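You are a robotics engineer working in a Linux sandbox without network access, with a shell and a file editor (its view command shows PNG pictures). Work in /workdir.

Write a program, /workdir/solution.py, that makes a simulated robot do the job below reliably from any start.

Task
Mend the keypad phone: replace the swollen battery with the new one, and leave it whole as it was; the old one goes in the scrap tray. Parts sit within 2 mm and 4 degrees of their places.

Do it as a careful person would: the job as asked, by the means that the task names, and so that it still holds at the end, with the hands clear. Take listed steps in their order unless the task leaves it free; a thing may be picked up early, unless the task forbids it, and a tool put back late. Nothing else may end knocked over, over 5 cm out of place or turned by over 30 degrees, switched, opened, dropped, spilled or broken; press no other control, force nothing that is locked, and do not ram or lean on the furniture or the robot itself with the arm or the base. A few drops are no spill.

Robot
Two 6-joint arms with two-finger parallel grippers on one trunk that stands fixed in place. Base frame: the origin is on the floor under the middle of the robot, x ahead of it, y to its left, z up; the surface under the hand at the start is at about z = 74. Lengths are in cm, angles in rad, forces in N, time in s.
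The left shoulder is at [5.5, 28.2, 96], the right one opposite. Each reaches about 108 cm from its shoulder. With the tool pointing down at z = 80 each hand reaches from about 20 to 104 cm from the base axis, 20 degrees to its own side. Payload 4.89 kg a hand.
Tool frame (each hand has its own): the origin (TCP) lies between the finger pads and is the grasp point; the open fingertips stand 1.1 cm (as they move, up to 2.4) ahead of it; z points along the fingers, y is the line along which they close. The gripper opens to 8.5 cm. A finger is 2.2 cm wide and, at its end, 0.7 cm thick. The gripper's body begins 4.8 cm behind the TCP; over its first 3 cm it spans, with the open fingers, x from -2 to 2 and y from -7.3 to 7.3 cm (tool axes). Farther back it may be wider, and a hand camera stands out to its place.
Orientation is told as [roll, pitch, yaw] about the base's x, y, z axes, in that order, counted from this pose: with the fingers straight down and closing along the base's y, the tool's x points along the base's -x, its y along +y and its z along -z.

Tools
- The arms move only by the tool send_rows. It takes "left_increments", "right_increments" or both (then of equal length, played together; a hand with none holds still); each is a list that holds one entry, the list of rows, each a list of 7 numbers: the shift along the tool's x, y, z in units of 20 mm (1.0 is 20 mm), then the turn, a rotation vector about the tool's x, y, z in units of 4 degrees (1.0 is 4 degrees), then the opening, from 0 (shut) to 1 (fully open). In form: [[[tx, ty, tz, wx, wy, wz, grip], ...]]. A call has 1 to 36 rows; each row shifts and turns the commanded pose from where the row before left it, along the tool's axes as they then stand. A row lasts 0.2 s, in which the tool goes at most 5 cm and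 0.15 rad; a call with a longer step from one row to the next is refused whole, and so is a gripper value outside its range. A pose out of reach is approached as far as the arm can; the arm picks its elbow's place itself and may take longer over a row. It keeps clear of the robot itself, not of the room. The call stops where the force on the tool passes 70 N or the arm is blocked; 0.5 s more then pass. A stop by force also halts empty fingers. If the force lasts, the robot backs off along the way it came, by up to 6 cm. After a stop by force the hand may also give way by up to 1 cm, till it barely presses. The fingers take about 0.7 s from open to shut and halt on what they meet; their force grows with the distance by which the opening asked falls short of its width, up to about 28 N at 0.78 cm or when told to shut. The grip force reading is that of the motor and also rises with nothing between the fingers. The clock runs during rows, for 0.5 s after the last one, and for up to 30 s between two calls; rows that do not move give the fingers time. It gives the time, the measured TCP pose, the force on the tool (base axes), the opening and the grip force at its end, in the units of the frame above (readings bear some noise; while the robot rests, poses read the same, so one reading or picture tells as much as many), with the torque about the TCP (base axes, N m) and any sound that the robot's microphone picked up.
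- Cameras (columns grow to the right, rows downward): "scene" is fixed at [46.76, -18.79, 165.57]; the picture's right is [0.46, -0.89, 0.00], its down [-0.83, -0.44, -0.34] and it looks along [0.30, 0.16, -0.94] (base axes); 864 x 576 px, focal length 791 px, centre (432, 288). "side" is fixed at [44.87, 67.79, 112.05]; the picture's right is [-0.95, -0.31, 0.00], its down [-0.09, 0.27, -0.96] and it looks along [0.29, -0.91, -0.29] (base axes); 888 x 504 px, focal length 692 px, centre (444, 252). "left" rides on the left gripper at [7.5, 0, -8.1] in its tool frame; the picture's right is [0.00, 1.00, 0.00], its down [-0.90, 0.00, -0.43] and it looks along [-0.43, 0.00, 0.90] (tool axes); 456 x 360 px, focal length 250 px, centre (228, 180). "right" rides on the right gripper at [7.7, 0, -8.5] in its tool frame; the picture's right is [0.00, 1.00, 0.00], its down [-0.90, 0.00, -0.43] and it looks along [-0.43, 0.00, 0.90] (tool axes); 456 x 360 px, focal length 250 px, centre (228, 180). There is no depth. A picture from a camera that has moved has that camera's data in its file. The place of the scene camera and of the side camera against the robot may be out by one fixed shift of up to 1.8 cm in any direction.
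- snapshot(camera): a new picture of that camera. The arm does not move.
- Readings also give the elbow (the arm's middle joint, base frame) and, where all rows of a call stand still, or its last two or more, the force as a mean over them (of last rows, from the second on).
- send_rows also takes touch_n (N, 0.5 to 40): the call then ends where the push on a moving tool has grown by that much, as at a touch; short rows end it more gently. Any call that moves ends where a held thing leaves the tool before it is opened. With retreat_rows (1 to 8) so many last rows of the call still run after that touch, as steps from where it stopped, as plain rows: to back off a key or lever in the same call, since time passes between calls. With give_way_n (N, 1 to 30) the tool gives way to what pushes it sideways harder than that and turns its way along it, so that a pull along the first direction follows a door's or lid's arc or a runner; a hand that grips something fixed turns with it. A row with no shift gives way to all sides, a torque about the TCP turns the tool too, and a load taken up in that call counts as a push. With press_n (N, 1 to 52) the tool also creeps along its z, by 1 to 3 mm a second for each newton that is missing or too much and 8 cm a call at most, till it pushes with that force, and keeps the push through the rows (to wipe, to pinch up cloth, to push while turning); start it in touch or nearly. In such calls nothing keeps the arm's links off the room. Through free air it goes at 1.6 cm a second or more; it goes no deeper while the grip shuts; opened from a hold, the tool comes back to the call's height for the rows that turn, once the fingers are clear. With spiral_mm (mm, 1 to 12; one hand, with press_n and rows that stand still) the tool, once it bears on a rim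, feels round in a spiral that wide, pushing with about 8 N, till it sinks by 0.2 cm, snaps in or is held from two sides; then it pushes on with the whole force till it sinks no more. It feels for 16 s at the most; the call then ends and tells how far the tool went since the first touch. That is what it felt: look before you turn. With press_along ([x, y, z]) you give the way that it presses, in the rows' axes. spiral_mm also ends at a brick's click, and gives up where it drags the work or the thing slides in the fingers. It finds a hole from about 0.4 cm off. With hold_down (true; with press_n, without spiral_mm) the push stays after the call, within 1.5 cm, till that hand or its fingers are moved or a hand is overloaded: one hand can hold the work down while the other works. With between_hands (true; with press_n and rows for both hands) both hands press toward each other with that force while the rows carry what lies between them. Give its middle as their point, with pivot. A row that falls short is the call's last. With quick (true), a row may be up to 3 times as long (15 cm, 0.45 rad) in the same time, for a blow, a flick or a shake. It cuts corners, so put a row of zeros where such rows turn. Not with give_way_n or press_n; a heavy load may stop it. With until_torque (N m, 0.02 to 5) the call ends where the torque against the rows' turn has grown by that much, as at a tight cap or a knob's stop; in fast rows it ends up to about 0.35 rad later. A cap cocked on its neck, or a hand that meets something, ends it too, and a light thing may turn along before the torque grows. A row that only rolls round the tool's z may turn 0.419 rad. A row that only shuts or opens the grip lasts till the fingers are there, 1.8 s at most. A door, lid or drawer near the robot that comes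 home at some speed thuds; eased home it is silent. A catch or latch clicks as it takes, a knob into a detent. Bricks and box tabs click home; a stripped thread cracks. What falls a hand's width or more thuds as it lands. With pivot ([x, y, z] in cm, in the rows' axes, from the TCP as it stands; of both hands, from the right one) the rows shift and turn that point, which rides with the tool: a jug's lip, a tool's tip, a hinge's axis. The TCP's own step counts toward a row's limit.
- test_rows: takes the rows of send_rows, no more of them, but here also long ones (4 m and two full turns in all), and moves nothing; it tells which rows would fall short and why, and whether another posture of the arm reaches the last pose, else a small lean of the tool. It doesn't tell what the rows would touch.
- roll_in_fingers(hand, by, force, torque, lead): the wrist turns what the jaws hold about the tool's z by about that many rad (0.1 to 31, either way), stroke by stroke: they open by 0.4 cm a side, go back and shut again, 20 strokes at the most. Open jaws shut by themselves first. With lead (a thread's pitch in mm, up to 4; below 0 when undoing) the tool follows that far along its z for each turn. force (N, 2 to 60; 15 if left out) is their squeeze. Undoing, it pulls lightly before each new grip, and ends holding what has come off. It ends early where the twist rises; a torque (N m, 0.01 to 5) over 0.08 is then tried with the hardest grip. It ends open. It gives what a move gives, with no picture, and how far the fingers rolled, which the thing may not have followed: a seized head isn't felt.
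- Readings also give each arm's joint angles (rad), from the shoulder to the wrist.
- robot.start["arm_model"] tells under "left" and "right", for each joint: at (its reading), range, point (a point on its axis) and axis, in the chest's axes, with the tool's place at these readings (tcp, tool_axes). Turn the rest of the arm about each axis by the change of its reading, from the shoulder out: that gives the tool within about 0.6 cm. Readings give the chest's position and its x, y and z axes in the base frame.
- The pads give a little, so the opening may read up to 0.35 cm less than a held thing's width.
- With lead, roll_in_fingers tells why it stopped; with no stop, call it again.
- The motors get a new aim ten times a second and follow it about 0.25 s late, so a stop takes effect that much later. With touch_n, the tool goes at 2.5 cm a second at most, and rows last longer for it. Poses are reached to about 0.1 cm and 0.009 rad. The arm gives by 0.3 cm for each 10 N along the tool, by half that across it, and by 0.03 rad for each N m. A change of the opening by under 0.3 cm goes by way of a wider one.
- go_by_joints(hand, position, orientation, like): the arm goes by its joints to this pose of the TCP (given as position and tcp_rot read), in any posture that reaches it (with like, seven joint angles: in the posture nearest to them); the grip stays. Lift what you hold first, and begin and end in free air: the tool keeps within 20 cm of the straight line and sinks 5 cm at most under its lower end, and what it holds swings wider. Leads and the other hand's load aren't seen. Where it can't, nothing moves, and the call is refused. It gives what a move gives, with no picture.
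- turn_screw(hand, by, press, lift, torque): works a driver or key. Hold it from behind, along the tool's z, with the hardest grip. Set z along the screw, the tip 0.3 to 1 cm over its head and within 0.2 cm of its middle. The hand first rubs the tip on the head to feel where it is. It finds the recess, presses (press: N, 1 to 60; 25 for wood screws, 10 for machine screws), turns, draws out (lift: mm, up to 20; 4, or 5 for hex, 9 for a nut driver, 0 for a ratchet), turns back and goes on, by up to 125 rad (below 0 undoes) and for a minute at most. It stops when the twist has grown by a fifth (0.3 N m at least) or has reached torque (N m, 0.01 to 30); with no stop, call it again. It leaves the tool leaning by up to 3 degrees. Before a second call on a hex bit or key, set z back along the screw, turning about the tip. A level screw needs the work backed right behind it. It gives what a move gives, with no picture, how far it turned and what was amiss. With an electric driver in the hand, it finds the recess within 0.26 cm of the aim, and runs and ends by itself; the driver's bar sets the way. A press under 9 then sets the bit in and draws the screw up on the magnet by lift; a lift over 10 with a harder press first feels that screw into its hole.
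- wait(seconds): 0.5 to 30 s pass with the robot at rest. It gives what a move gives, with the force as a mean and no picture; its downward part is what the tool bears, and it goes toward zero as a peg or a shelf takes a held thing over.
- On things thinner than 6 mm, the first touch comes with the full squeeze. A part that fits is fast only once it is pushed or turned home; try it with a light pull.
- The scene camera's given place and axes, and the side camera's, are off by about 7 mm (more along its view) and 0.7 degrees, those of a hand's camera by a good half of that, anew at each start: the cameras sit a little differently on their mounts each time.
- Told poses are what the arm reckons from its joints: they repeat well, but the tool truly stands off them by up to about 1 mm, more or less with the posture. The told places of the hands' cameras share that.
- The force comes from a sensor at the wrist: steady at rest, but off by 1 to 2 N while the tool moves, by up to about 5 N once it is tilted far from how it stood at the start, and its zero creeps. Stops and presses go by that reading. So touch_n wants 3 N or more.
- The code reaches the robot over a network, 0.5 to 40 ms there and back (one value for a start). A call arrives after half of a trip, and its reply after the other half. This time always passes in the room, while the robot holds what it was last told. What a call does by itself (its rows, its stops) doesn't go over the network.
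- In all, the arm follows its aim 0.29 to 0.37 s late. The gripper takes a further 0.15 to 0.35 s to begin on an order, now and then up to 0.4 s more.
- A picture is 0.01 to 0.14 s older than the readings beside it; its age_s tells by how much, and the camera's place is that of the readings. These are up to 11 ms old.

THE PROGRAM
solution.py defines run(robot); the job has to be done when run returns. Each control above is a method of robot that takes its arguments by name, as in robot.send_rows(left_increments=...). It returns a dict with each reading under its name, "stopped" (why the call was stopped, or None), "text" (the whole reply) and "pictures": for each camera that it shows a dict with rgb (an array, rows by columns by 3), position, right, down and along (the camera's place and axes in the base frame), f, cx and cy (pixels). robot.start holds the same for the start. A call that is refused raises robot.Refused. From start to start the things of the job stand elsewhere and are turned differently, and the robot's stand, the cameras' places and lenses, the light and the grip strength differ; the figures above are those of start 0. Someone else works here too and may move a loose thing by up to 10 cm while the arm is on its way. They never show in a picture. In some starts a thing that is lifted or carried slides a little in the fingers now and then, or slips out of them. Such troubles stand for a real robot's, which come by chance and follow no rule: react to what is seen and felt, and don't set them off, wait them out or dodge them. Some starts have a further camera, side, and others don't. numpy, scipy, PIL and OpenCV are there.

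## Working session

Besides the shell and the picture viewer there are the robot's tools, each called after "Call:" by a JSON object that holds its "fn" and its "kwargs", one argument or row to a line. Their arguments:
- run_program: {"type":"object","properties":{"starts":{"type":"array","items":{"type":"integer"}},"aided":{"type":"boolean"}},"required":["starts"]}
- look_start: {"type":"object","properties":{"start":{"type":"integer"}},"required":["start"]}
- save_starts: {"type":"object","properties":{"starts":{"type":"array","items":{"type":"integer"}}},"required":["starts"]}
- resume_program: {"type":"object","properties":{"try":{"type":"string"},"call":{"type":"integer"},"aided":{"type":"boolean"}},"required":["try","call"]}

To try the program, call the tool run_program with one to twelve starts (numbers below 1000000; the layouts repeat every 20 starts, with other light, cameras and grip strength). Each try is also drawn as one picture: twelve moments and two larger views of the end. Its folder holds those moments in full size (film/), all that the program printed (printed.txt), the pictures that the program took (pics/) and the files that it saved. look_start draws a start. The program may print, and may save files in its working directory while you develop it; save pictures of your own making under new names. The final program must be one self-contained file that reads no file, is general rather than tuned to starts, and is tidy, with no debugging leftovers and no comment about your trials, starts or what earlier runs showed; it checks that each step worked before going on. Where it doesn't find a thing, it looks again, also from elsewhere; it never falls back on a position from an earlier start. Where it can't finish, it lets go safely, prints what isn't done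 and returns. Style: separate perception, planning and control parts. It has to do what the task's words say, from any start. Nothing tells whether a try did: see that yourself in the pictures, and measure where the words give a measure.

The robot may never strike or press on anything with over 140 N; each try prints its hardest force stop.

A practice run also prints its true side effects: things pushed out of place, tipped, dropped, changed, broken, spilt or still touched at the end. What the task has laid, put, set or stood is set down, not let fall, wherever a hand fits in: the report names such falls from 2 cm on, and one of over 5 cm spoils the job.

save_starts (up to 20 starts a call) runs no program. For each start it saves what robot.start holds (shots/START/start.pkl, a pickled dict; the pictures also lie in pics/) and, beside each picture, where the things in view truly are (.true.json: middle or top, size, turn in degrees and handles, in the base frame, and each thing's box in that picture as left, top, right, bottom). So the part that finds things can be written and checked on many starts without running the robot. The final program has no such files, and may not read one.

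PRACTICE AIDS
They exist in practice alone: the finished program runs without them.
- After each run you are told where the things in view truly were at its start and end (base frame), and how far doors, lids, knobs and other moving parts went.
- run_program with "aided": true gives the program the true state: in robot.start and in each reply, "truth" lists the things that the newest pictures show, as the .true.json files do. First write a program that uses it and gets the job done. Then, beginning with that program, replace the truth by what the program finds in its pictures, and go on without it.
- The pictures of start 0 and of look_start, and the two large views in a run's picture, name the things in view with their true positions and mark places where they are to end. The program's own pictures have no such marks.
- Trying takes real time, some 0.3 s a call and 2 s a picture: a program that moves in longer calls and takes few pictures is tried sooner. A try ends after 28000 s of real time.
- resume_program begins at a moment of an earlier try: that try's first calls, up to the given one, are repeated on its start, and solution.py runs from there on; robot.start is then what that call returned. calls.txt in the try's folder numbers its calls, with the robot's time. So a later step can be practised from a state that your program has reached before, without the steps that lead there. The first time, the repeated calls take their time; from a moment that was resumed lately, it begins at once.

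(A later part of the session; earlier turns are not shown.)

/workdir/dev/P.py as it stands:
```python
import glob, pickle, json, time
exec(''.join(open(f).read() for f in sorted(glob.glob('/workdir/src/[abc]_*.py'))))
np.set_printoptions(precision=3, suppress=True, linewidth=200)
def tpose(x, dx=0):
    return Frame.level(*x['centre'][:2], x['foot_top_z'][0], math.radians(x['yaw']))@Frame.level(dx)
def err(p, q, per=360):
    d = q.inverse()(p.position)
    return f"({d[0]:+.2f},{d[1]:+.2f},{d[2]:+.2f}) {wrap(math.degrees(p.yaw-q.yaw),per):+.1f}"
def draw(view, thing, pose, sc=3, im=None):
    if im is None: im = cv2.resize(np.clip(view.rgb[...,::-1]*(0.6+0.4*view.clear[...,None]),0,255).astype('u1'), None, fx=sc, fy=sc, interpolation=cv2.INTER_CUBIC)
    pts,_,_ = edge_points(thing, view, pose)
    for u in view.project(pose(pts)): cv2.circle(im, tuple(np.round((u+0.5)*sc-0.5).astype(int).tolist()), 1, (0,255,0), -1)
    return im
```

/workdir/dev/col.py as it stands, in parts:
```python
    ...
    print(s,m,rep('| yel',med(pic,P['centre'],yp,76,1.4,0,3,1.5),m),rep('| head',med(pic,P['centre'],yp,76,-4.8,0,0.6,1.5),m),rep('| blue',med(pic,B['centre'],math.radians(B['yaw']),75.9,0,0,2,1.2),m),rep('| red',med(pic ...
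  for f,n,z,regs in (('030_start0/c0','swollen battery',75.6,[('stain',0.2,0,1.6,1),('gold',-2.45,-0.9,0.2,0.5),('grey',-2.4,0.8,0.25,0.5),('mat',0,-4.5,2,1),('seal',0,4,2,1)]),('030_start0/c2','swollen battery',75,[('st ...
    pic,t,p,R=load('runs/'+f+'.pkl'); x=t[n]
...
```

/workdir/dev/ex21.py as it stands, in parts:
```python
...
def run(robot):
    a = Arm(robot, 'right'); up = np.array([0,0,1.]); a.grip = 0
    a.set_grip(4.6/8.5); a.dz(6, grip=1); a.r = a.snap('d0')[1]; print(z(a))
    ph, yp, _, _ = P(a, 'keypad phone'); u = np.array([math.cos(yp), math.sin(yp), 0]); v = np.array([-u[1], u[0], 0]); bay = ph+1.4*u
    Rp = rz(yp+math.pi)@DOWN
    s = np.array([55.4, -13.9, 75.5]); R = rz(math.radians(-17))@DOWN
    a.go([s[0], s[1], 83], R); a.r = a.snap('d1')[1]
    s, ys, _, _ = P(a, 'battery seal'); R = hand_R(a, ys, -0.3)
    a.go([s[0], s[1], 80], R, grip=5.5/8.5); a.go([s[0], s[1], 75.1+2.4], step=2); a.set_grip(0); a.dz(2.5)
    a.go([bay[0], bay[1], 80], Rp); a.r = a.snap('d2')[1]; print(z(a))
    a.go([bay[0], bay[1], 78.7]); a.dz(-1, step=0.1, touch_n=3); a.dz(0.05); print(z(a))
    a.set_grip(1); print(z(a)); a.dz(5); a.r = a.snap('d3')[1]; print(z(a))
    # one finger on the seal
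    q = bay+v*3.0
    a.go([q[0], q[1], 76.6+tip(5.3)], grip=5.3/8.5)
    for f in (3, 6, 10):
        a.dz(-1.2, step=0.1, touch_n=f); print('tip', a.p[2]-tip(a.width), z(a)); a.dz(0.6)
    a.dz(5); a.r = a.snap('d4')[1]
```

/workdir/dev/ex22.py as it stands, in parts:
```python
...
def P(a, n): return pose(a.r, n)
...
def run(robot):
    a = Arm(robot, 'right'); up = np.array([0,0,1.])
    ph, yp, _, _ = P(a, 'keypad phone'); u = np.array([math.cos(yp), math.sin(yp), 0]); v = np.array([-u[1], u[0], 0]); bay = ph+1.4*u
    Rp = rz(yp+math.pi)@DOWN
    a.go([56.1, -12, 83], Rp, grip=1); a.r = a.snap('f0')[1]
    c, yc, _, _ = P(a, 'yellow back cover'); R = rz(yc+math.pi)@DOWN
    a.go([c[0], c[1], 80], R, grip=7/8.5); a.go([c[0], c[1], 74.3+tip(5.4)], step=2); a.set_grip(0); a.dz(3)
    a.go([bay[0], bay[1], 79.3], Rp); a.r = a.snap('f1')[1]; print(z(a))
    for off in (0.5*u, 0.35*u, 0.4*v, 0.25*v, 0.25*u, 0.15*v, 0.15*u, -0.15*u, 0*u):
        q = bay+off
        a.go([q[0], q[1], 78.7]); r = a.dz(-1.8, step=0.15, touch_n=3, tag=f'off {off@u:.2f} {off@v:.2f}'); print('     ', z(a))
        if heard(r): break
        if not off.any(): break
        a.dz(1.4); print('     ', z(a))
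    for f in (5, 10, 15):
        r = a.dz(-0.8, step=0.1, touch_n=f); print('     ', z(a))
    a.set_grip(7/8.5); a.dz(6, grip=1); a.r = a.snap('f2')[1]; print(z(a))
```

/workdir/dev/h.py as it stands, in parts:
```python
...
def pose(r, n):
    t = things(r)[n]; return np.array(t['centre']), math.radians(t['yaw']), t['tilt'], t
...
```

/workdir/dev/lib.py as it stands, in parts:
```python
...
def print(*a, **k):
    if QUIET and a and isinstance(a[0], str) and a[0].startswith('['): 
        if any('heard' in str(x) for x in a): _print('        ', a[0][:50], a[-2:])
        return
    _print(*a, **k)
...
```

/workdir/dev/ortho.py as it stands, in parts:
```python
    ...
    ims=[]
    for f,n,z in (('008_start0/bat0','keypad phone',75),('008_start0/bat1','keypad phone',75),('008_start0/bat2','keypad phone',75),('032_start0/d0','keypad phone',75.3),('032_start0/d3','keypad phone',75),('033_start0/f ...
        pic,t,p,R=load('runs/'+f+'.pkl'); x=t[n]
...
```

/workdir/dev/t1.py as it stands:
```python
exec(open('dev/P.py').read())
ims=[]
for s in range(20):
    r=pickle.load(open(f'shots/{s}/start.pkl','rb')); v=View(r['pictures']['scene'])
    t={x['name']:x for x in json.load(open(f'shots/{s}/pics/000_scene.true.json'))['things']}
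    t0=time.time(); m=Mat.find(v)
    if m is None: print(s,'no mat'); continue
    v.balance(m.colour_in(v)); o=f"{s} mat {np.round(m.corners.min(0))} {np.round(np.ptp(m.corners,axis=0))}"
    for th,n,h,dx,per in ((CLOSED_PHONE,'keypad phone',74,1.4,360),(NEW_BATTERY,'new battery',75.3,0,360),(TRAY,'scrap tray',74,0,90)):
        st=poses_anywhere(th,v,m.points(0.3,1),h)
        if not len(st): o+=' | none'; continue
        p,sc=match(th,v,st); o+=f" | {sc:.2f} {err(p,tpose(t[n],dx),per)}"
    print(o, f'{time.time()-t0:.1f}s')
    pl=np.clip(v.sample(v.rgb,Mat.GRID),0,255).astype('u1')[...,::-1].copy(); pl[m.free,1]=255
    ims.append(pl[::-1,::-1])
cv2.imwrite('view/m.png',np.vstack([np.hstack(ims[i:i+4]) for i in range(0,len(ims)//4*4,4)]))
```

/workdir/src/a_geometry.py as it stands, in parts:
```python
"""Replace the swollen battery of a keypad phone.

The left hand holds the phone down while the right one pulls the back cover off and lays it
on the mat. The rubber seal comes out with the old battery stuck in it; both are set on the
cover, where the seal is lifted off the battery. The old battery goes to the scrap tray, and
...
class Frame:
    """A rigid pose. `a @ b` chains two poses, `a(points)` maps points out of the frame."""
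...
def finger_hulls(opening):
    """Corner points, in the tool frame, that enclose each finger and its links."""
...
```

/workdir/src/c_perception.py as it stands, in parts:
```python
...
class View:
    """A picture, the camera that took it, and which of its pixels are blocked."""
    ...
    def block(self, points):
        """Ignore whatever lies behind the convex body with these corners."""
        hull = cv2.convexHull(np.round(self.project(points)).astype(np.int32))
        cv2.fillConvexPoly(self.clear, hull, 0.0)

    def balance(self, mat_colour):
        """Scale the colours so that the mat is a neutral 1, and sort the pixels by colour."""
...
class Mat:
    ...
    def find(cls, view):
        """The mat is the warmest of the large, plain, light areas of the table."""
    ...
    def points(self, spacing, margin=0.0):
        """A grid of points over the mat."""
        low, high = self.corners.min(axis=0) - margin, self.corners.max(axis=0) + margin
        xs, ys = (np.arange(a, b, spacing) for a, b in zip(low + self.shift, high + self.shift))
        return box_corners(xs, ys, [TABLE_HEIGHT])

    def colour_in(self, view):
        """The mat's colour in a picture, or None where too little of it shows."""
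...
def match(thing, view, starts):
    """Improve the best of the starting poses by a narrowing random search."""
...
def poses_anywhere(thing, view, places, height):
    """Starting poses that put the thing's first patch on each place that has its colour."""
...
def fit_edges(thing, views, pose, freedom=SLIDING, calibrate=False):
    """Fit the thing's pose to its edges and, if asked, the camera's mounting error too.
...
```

View /workdir/view/m.png

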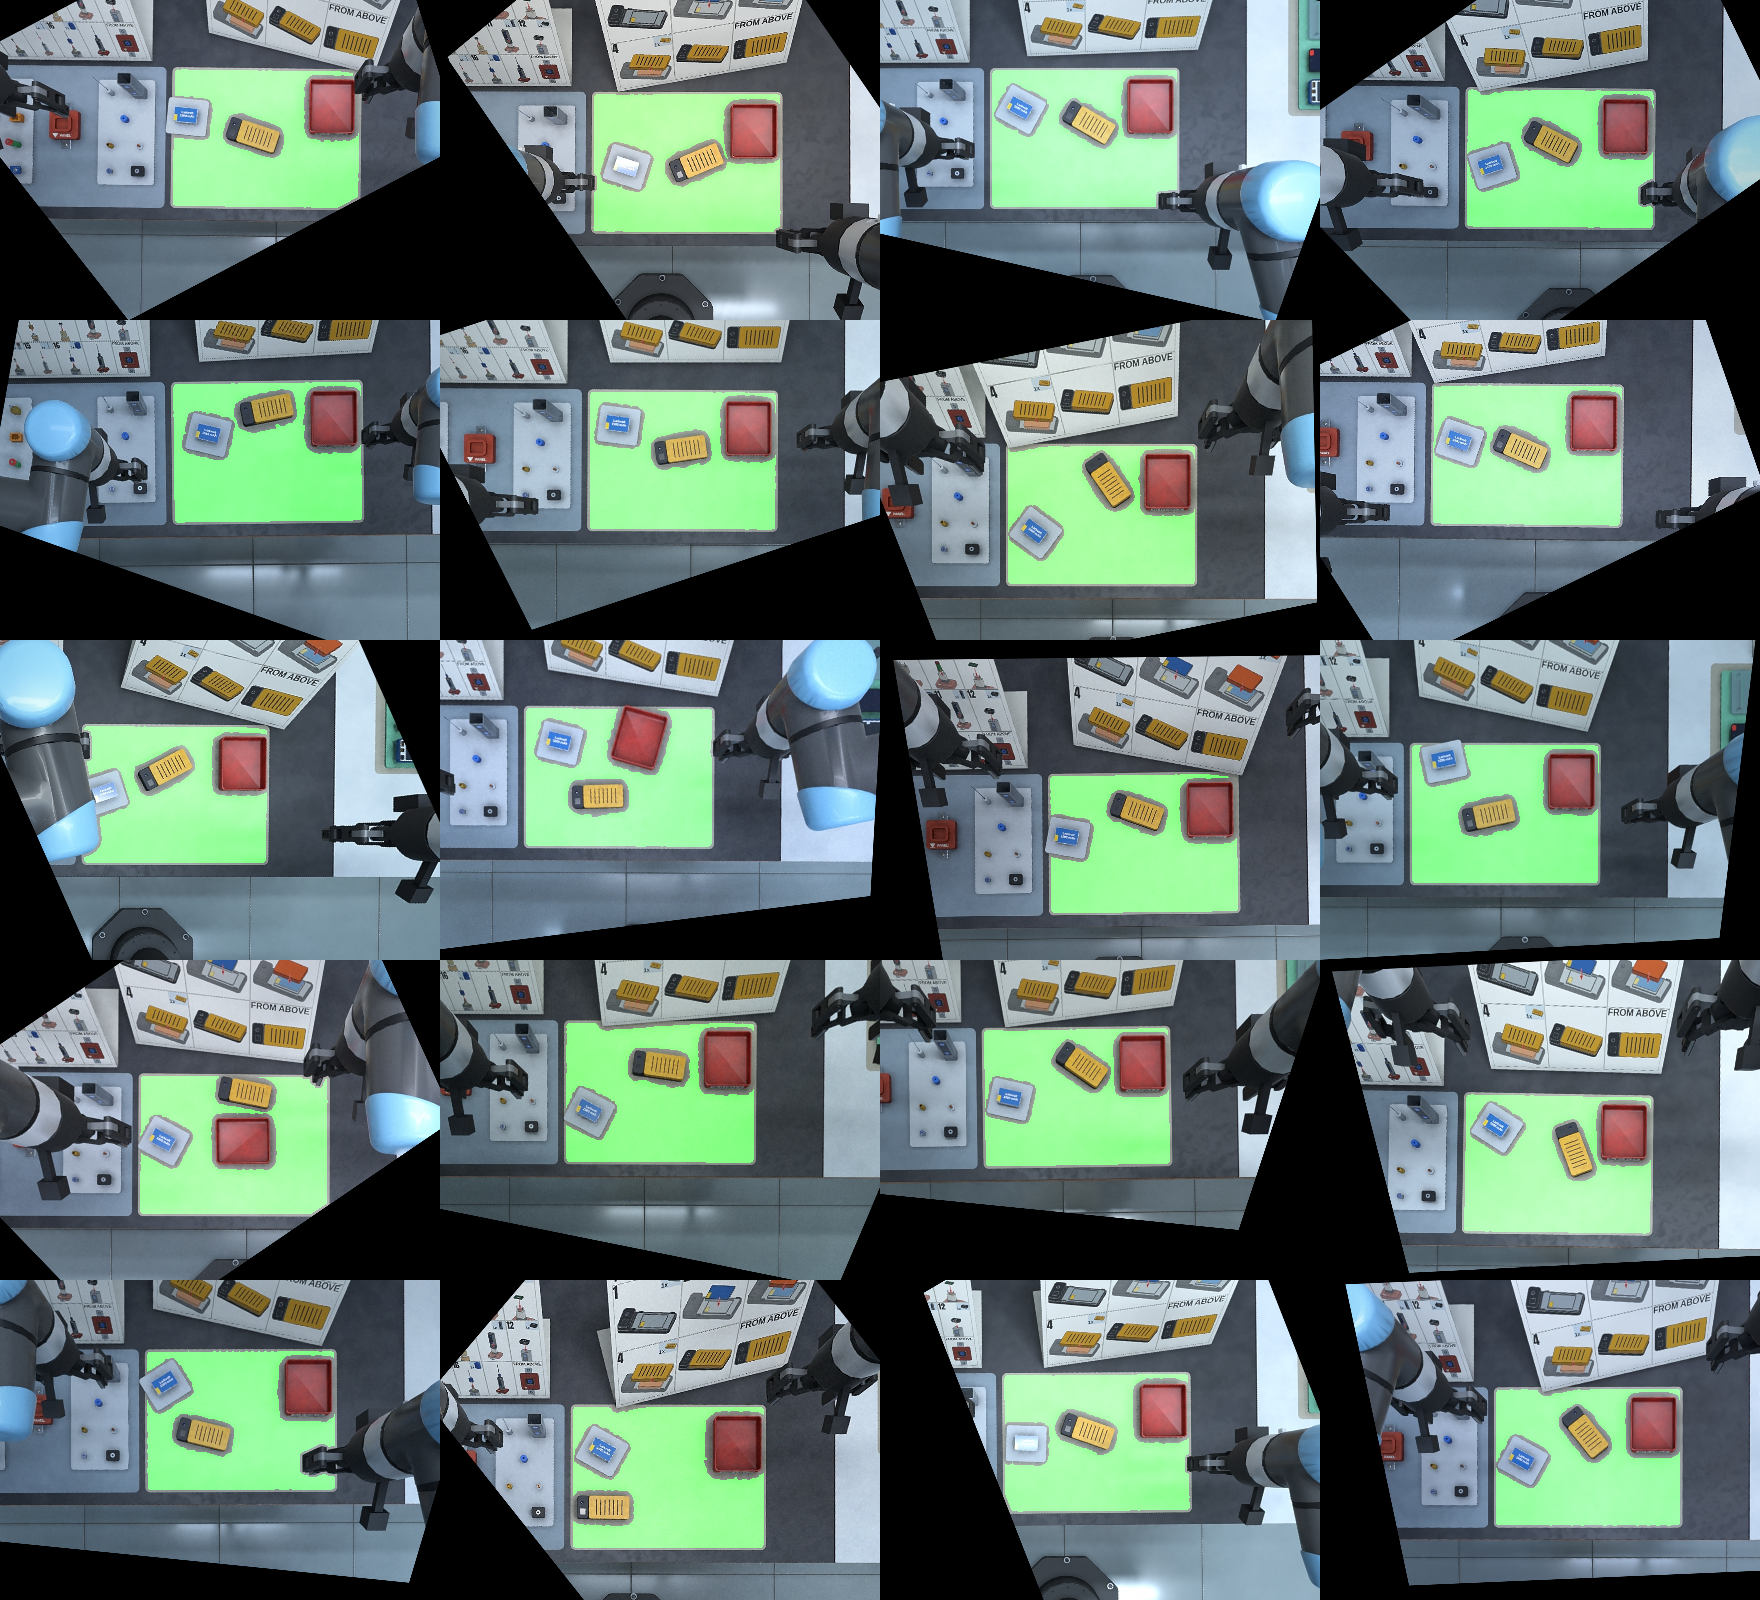

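```bash
cd /workdir; ls src dev/P.py dev/t1.py; cat > dev/t2.py <<'E'
exec(open('dev/P.py').read())
r=pickle.load(open('shots/0/start.pkl','rb')); mat=Mat.find(View(r['pictures']['scene']))
def load(f, opening=8.5, mount=np.zeros(6)):
    pic,tr,p,R=pickle.load(open('runs/'+f+'.pkl','rb'))
    if isinstance(tr,dict): tr=tr.get('things',tr)
    v=View(pic,mount); H=Frame(p,R)
    for h in finger_hulls(opening): v.block(H(h))
    c=mat.colour_in(v)
    if c is not None: v.balance(c)
    return v,{x['name']:x for x in tr},H
# calibration on the closed phone
vs=[load('002_start0/'+n) for n in ('top0','top1','side1','end1')]
T=tpose(vs[0][1]['keypad phone'],1.4)
for v,t,H in vs:
    p,sc=match(CLOSED_PHONE,v,poses_anywhere(CLOSED_PHONE,v,mat.points(0.3,1),74)); t0=time.time(); f=fit_edges(CLOSED_PHONE,[v],p)
    print(f'{sc:.2f}',err(p,T),'|',err(f.pose,T),f'{f.quality:.2f} {time.time()-t0:.2f}s', H.position, math.degrees(H.yaw), math.degrees(H.tilt))
t0=time.time(); f=fit_edges(CLOSED_PHONE,[v for v,_,_ in vs],T,calibrate=True); print(err(f.pose,T),f.quality,f.mount_error,time.time()-t0)
M=f.mount_error; ims=[]
for v,t,H in vs:
    g=fit_edges(CLOSED_PHONE,[v],f.pose); h=fit_edges(CLOSED_PHONE,[v],f.pose,TUMBLING); print('  ',err(g.pose,f.pose),f'{g.quality:.2f}',err(h.pose,f.pose),f'{math.degrees(h.pose.tilt):.1f}')
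ims+=[draw(vs[2][0],CLOSED_PHONE,f.pose,2)]
N={OPEN_PHONE.name:'keypad phone',COVER.name:'yellow back cover',SEAL.name:'battery seal',NEW_BATTERY.name:'new battery',OLD_BATTERY.name:'swollen battery',TRAY.name:'scrap tray'}
for fn,op,ths in (('005_start0/seal0',8.5,[OPEN_PHONE,SEAL]),('008_start0/bat0',8.5,[OPEN_PHONE]),('008_start0/bat1',8.5,[OPEN_PHONE]),('008_start0/bat2',8.5,[OPEN_PHONE]),('011_start0/old0',8.5,[OLD_BATTERY]),('011_start0/old1',8.5,[OLD_BATTERY,COVER]),('030_start0/c0',7.5,[SEAL,OLD_BATTERY]),('030_start0/c1',5.6,[SEAL,OLD_BATTERY]),('030_start0/c2',6.4,[TRAY,OLD_BATTERY]),('031_start0/c3',8.5,[NEW_BATTERY]),('031_start0/c4',3.6,[NEW_BATTERY]),('031_start0/c5',3.6,[NEW_BATTERY]),('032_start0/d0',8.5,[OPEN_PHONE,NEW_BATTERY]),('032_start0/d1',8.5,[SEAL,COVER]),('032_start0/d3',8.5,[OPEN_PHONE,SEAL]),('033_start0/f0',8.5,[COVER]),('033_start0/f1',5.4,[COVER]),('033_start0/f2',8.5,[CLOSED_PHONE])):
    v,t,H=load(fn,op,M); im=None
    for th in ths:
        T=tpose(t[N[th.name]],1.4*(th.name=='phone')); per=360 if th.name in('phone','new battery','old battery') else 180
        st=poses_anywhere(th,v,mat.points(0.3,1),T.z)
        p,sc=match(th,v,st); g=fit_edges(th,[v],p); h=fit_edges(th,[v],g.pose,TUMBLING)
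        print(fn[-6:],f'{th.name:12s} {sc:.2f}',err(p,T,per),'|',err(g.pose,T,per),f'{g.quality:.2f} |',err(h.pose,T,per),f'tilt {math.degrees(h.pose.tilt):.1f} {h.quality:.2f}')
        im=draw(v,th,g.pose,2,im)
    ims.append(im)
ims=[i[100:600,200:712] for i in ims]
while len(ims)%4: ims.append(ims[0]*0)
cv2.imwrite('view/m.png',np.vstack([np.hstack(ims[i:i+4]) for i in range(0,12,4)]))
cv2.imwrite('view/m2.png',np.vstack([np.hstack(ims[i:i+4]) for i in range(12,len(ims),4)]))
E
python3 dev/t2.py
```

```text
dev/P.py
dev/t1.py

src:
a_geometry.py
b_parts.py
c_perception.py
0.93 (+0.11,+0.03,+0.00) -0.2 | (+0.10,-0.17,+0.00) -0.6 1.00 0.02s [73.54 -7.8  82.93] 179.77081688194767 25.49956517533601
0.93 (+0.18,-0.09,+0.00) -0.0 | (+0.15,-0.18,+0.00) -0.7 1.00 0.01s [73.53 -8.76 81.09] 163.2123366026669 25.21166423719967
0.92 (-0.12,-0.42,+0.00) -1.4 | (+0.08,-0.13,+0.00) -0.8 1.00 0.01s [70.06 -7.67 80.97] 162.86856192558838 11.229972784564147
0.95 (+0.19,+0.07,+0.00) -0.2 | (+0.07,+0.06,+0.00) -0.8 1.00 0.01s [69.88 -9.41 81.75] -106.89058534130696 17.131531014096335
(-0.05,-0.14,+0.00) -3.3 0.9748263888888888 [ 0.342 -0.035  0.055 -0.008 -0.012  0.044] 0.0821685791015625
   (-0.01,-0.02,+0.00) +0.1 1.00 (+0.04,+0.00,-0.01) +0.1 1.6
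   (+0.04,-0.01,+0.00) -0.0 0.99 (+0.08,+0.01,+0.02) +0.0 1.7
   (-0.02,+0.04,+0.00) -0.4 1.00 (-0.02,+0.09,-0.04) -0.3 0.9
   (+0.00,+0.00,+0.00) +0.0 0.99 (-0.02,-0.02,-0.01) +0.1 1.0
/seal0 phone        0.90 (-21.84,+16.32,+0.00) +92.3 | (-21.56,+16.35,+0.00) +97.3 0.02 | (-21.56,+16.35,-0.02) +97.4 tilt 0.4 0.03
/seal0 seal         0.90 (+0.45,-0.08,+0.00) -2.3 | (+0.45,-0.11,+0.00) -2.8 0.60 | (+0.45,-0.11,+0.07) -2.8 tilt 1.4 0.60
0/bat0 phone        0.90 (-20.28,+16.35,+0.00) +84.2 | (-20.28,+16.35,+0.00) +84.2 0.00 | (-20.28,+16.35,+0.00) +84.2 tilt 0.0 0.00
0/bat1 phone        0.88 (+0.03,-0.26,+0.00) -4.1 | (-0.08,-0.18,+0.00) -2.8 1.00 | (-0.10,-0.18,-0.09) -2.9 tilt 0.4 1.00
0/bat2 phone        0.85 (-10.38,+18.34,+0.00) +136.5 | (-10.72,+18.02,+0.00) +130.4 0.10 | (-11.15,+17.75,-0.25) +118.5 tilt 6.5 0.16
0/old0 old battery  0.97 (-0.11,-0.00,+0.00) +4.4 | (-0.05,-0.17,+0.00) -2.6 1.00 | (-0.29,-0.20,-0.36) -3.1 tilt 0.8 1.00
0/old1 old battery  0.97 (-0.02,-0.06,+0.00) -3.0 | (-0.10,+0.15,+0.00) -1.9 1.00 | (-0.14,+0.25,-0.17) -1.8 tilt 1.6 1.00
0/old1 back cover   0.87 (-0.41,-1.38,+0.00) -0.7 | (-0.12,-0.57,+0.00) -4.2 0.62 | (+0.10,-0.30,-0.23) -2.9 tilt 1.2 1.00
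rt0/c0 seal         0.92 (+0.13,+0.08,+0.00) -2.2 | (+0.11,-0.09,+0.00) -3.2 1.00 | (+0.10,-0.26,-0.01) -2.9 tilt 9.3 0.97
rt0/c0 old battery  0.98 (-0.19,-0.16,+0.00) +0.5 | (-0.14,-0.16,+0.00) -2.3 1.00 | (-0.21,-0.51,-0.32) -2.4 tilt 0.9 1.00
rt0/c1 seal         0.97 (+0.26,-0.26,+0.00) -2.9 | (+0.29,-0.14,+0.00) -3.1 1.00 | (+0.29,-0.12,-0.05) -3.1 tilt 4.7 1.00
rt0/c1 old battery  0.96 (+0.13,-0.31,+0.00) -7.7 | (+0.08,-0.09,+0.00) -3.5 0.80 | (+0.07,-0.11,-0.00) -3.6 tilt 1.0 0.80
rt0/c2 scrap tray   0.78 (-0.24,-0.32,+0.00) +87.9 | (-0.07,+0.11,+0.00) +87.1 0.52 | (-0.03,+0.11,-0.17) +87.1 tilt 0.7 1.00
rt0/c2 old battery  0.98 (+0.05,-0.21,+0.00) -5.2 | (+0.03,-0.01,+0.00) -3.1 1.00 | (-0.03,-0.27,-0.41) -2.8 tilt 2.1 1.00
rt0/c3 new battery  0.94 (-0.18,-0.00,+0.00) -2.6 | (-0.17,-0.10,+0.00) -2.8 0.91 | (-0.27,-0.10,-0.23) -2.9 tilt 0.8 0.91
rt0/c4 new battery  0.93 (-0.02,-0.08,+0.00) -3.2 | (-0.11,-0.15,+0.00) -2.9 0.86 | (-0.18,-0.14,-0.11) -2.7 tilt 0.7 0.86
rt0/c5 new battery  0.93 (-0.16,+0.01,+0.00) -1.2 | (-0.15,-0.11,+0.00) -2.9 0.88 | (-0.19,-0.10,-0.04) -3.0 tilt 0.7 0.88
rt0/d0 phone        0.91 (-7.06,+21.90,+0.00) +114.2 | (-7.06,+21.90,+0.00) +114.2 0.00 | (-7.06,+21.90,+0.00) +114.2 tilt 0.0 0.00
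rt0/d0 new battery  0.94 (-0.07,-0.13,+0.00) -3.8 | (-0.10,-0.13,+0.00) -2.7 0.91 | (-0.18,-0.12,-0.19) -2.9 tilt 0.4 0.91
rt0/d1 seal         0.93 (-0.03,-0.04,+0.00) -8.0 | (+0.07,-0.03,+0.00) -3.0 0.96 | (+0.04,-0.04,-0.05) -3.0 tilt 0.6 0.96
rt0/d1 back cover   0.66 (-2.69,+1.91,+0.00) +86.6 | (-2.93,+1.88,+0.00) -83.4 0.04 | (-2.76,+3.15,-1.98) +85.6 tilt 4.8 0.15
rt0/d3 phone        0.92 (-7.37,+21.83,+0.00) +113.8 | (-7.37,+21.83,+0.00) +113.8 0.00 | (-7.37,+21.83,+0.00) +113.8 tilt 0.0 0.00
rt0/d3 seal         0.95 (-0.28,+0.05,+0.00) -2.5 | (-0.22,-0.05,+0.00) -3.0 0.79 | (-0.14,-0.05,+0.07) -3.0 tilt 4.3 1.00
rt0/f0 back cover   0.93 (+0.28,-0.27,+0.00) -3.1 | (+0.01,-0.13,+0.00) -3.3 0.95 | (-0.01,-0.13,-0.05) -3.3 tilt 0.4 0.95
rt0/f1 back cover   0.93 (+0.18,-0.12,+0.00) -2.4 | (-0.03,-0.07,+0.00) -2.8 1.00 | (-0.03,-0.07,+0.02) -2.8 tilt 0.4 1.00
rt0/f2 phone        0.95 (+0.06,-0.21,+0.00) -5.5 | (-0.08,-0.11,+0.00) -3.6 1.00 | (-0.08,-0.12,+0.01) -3.5 tilt 0.3 1.00
```

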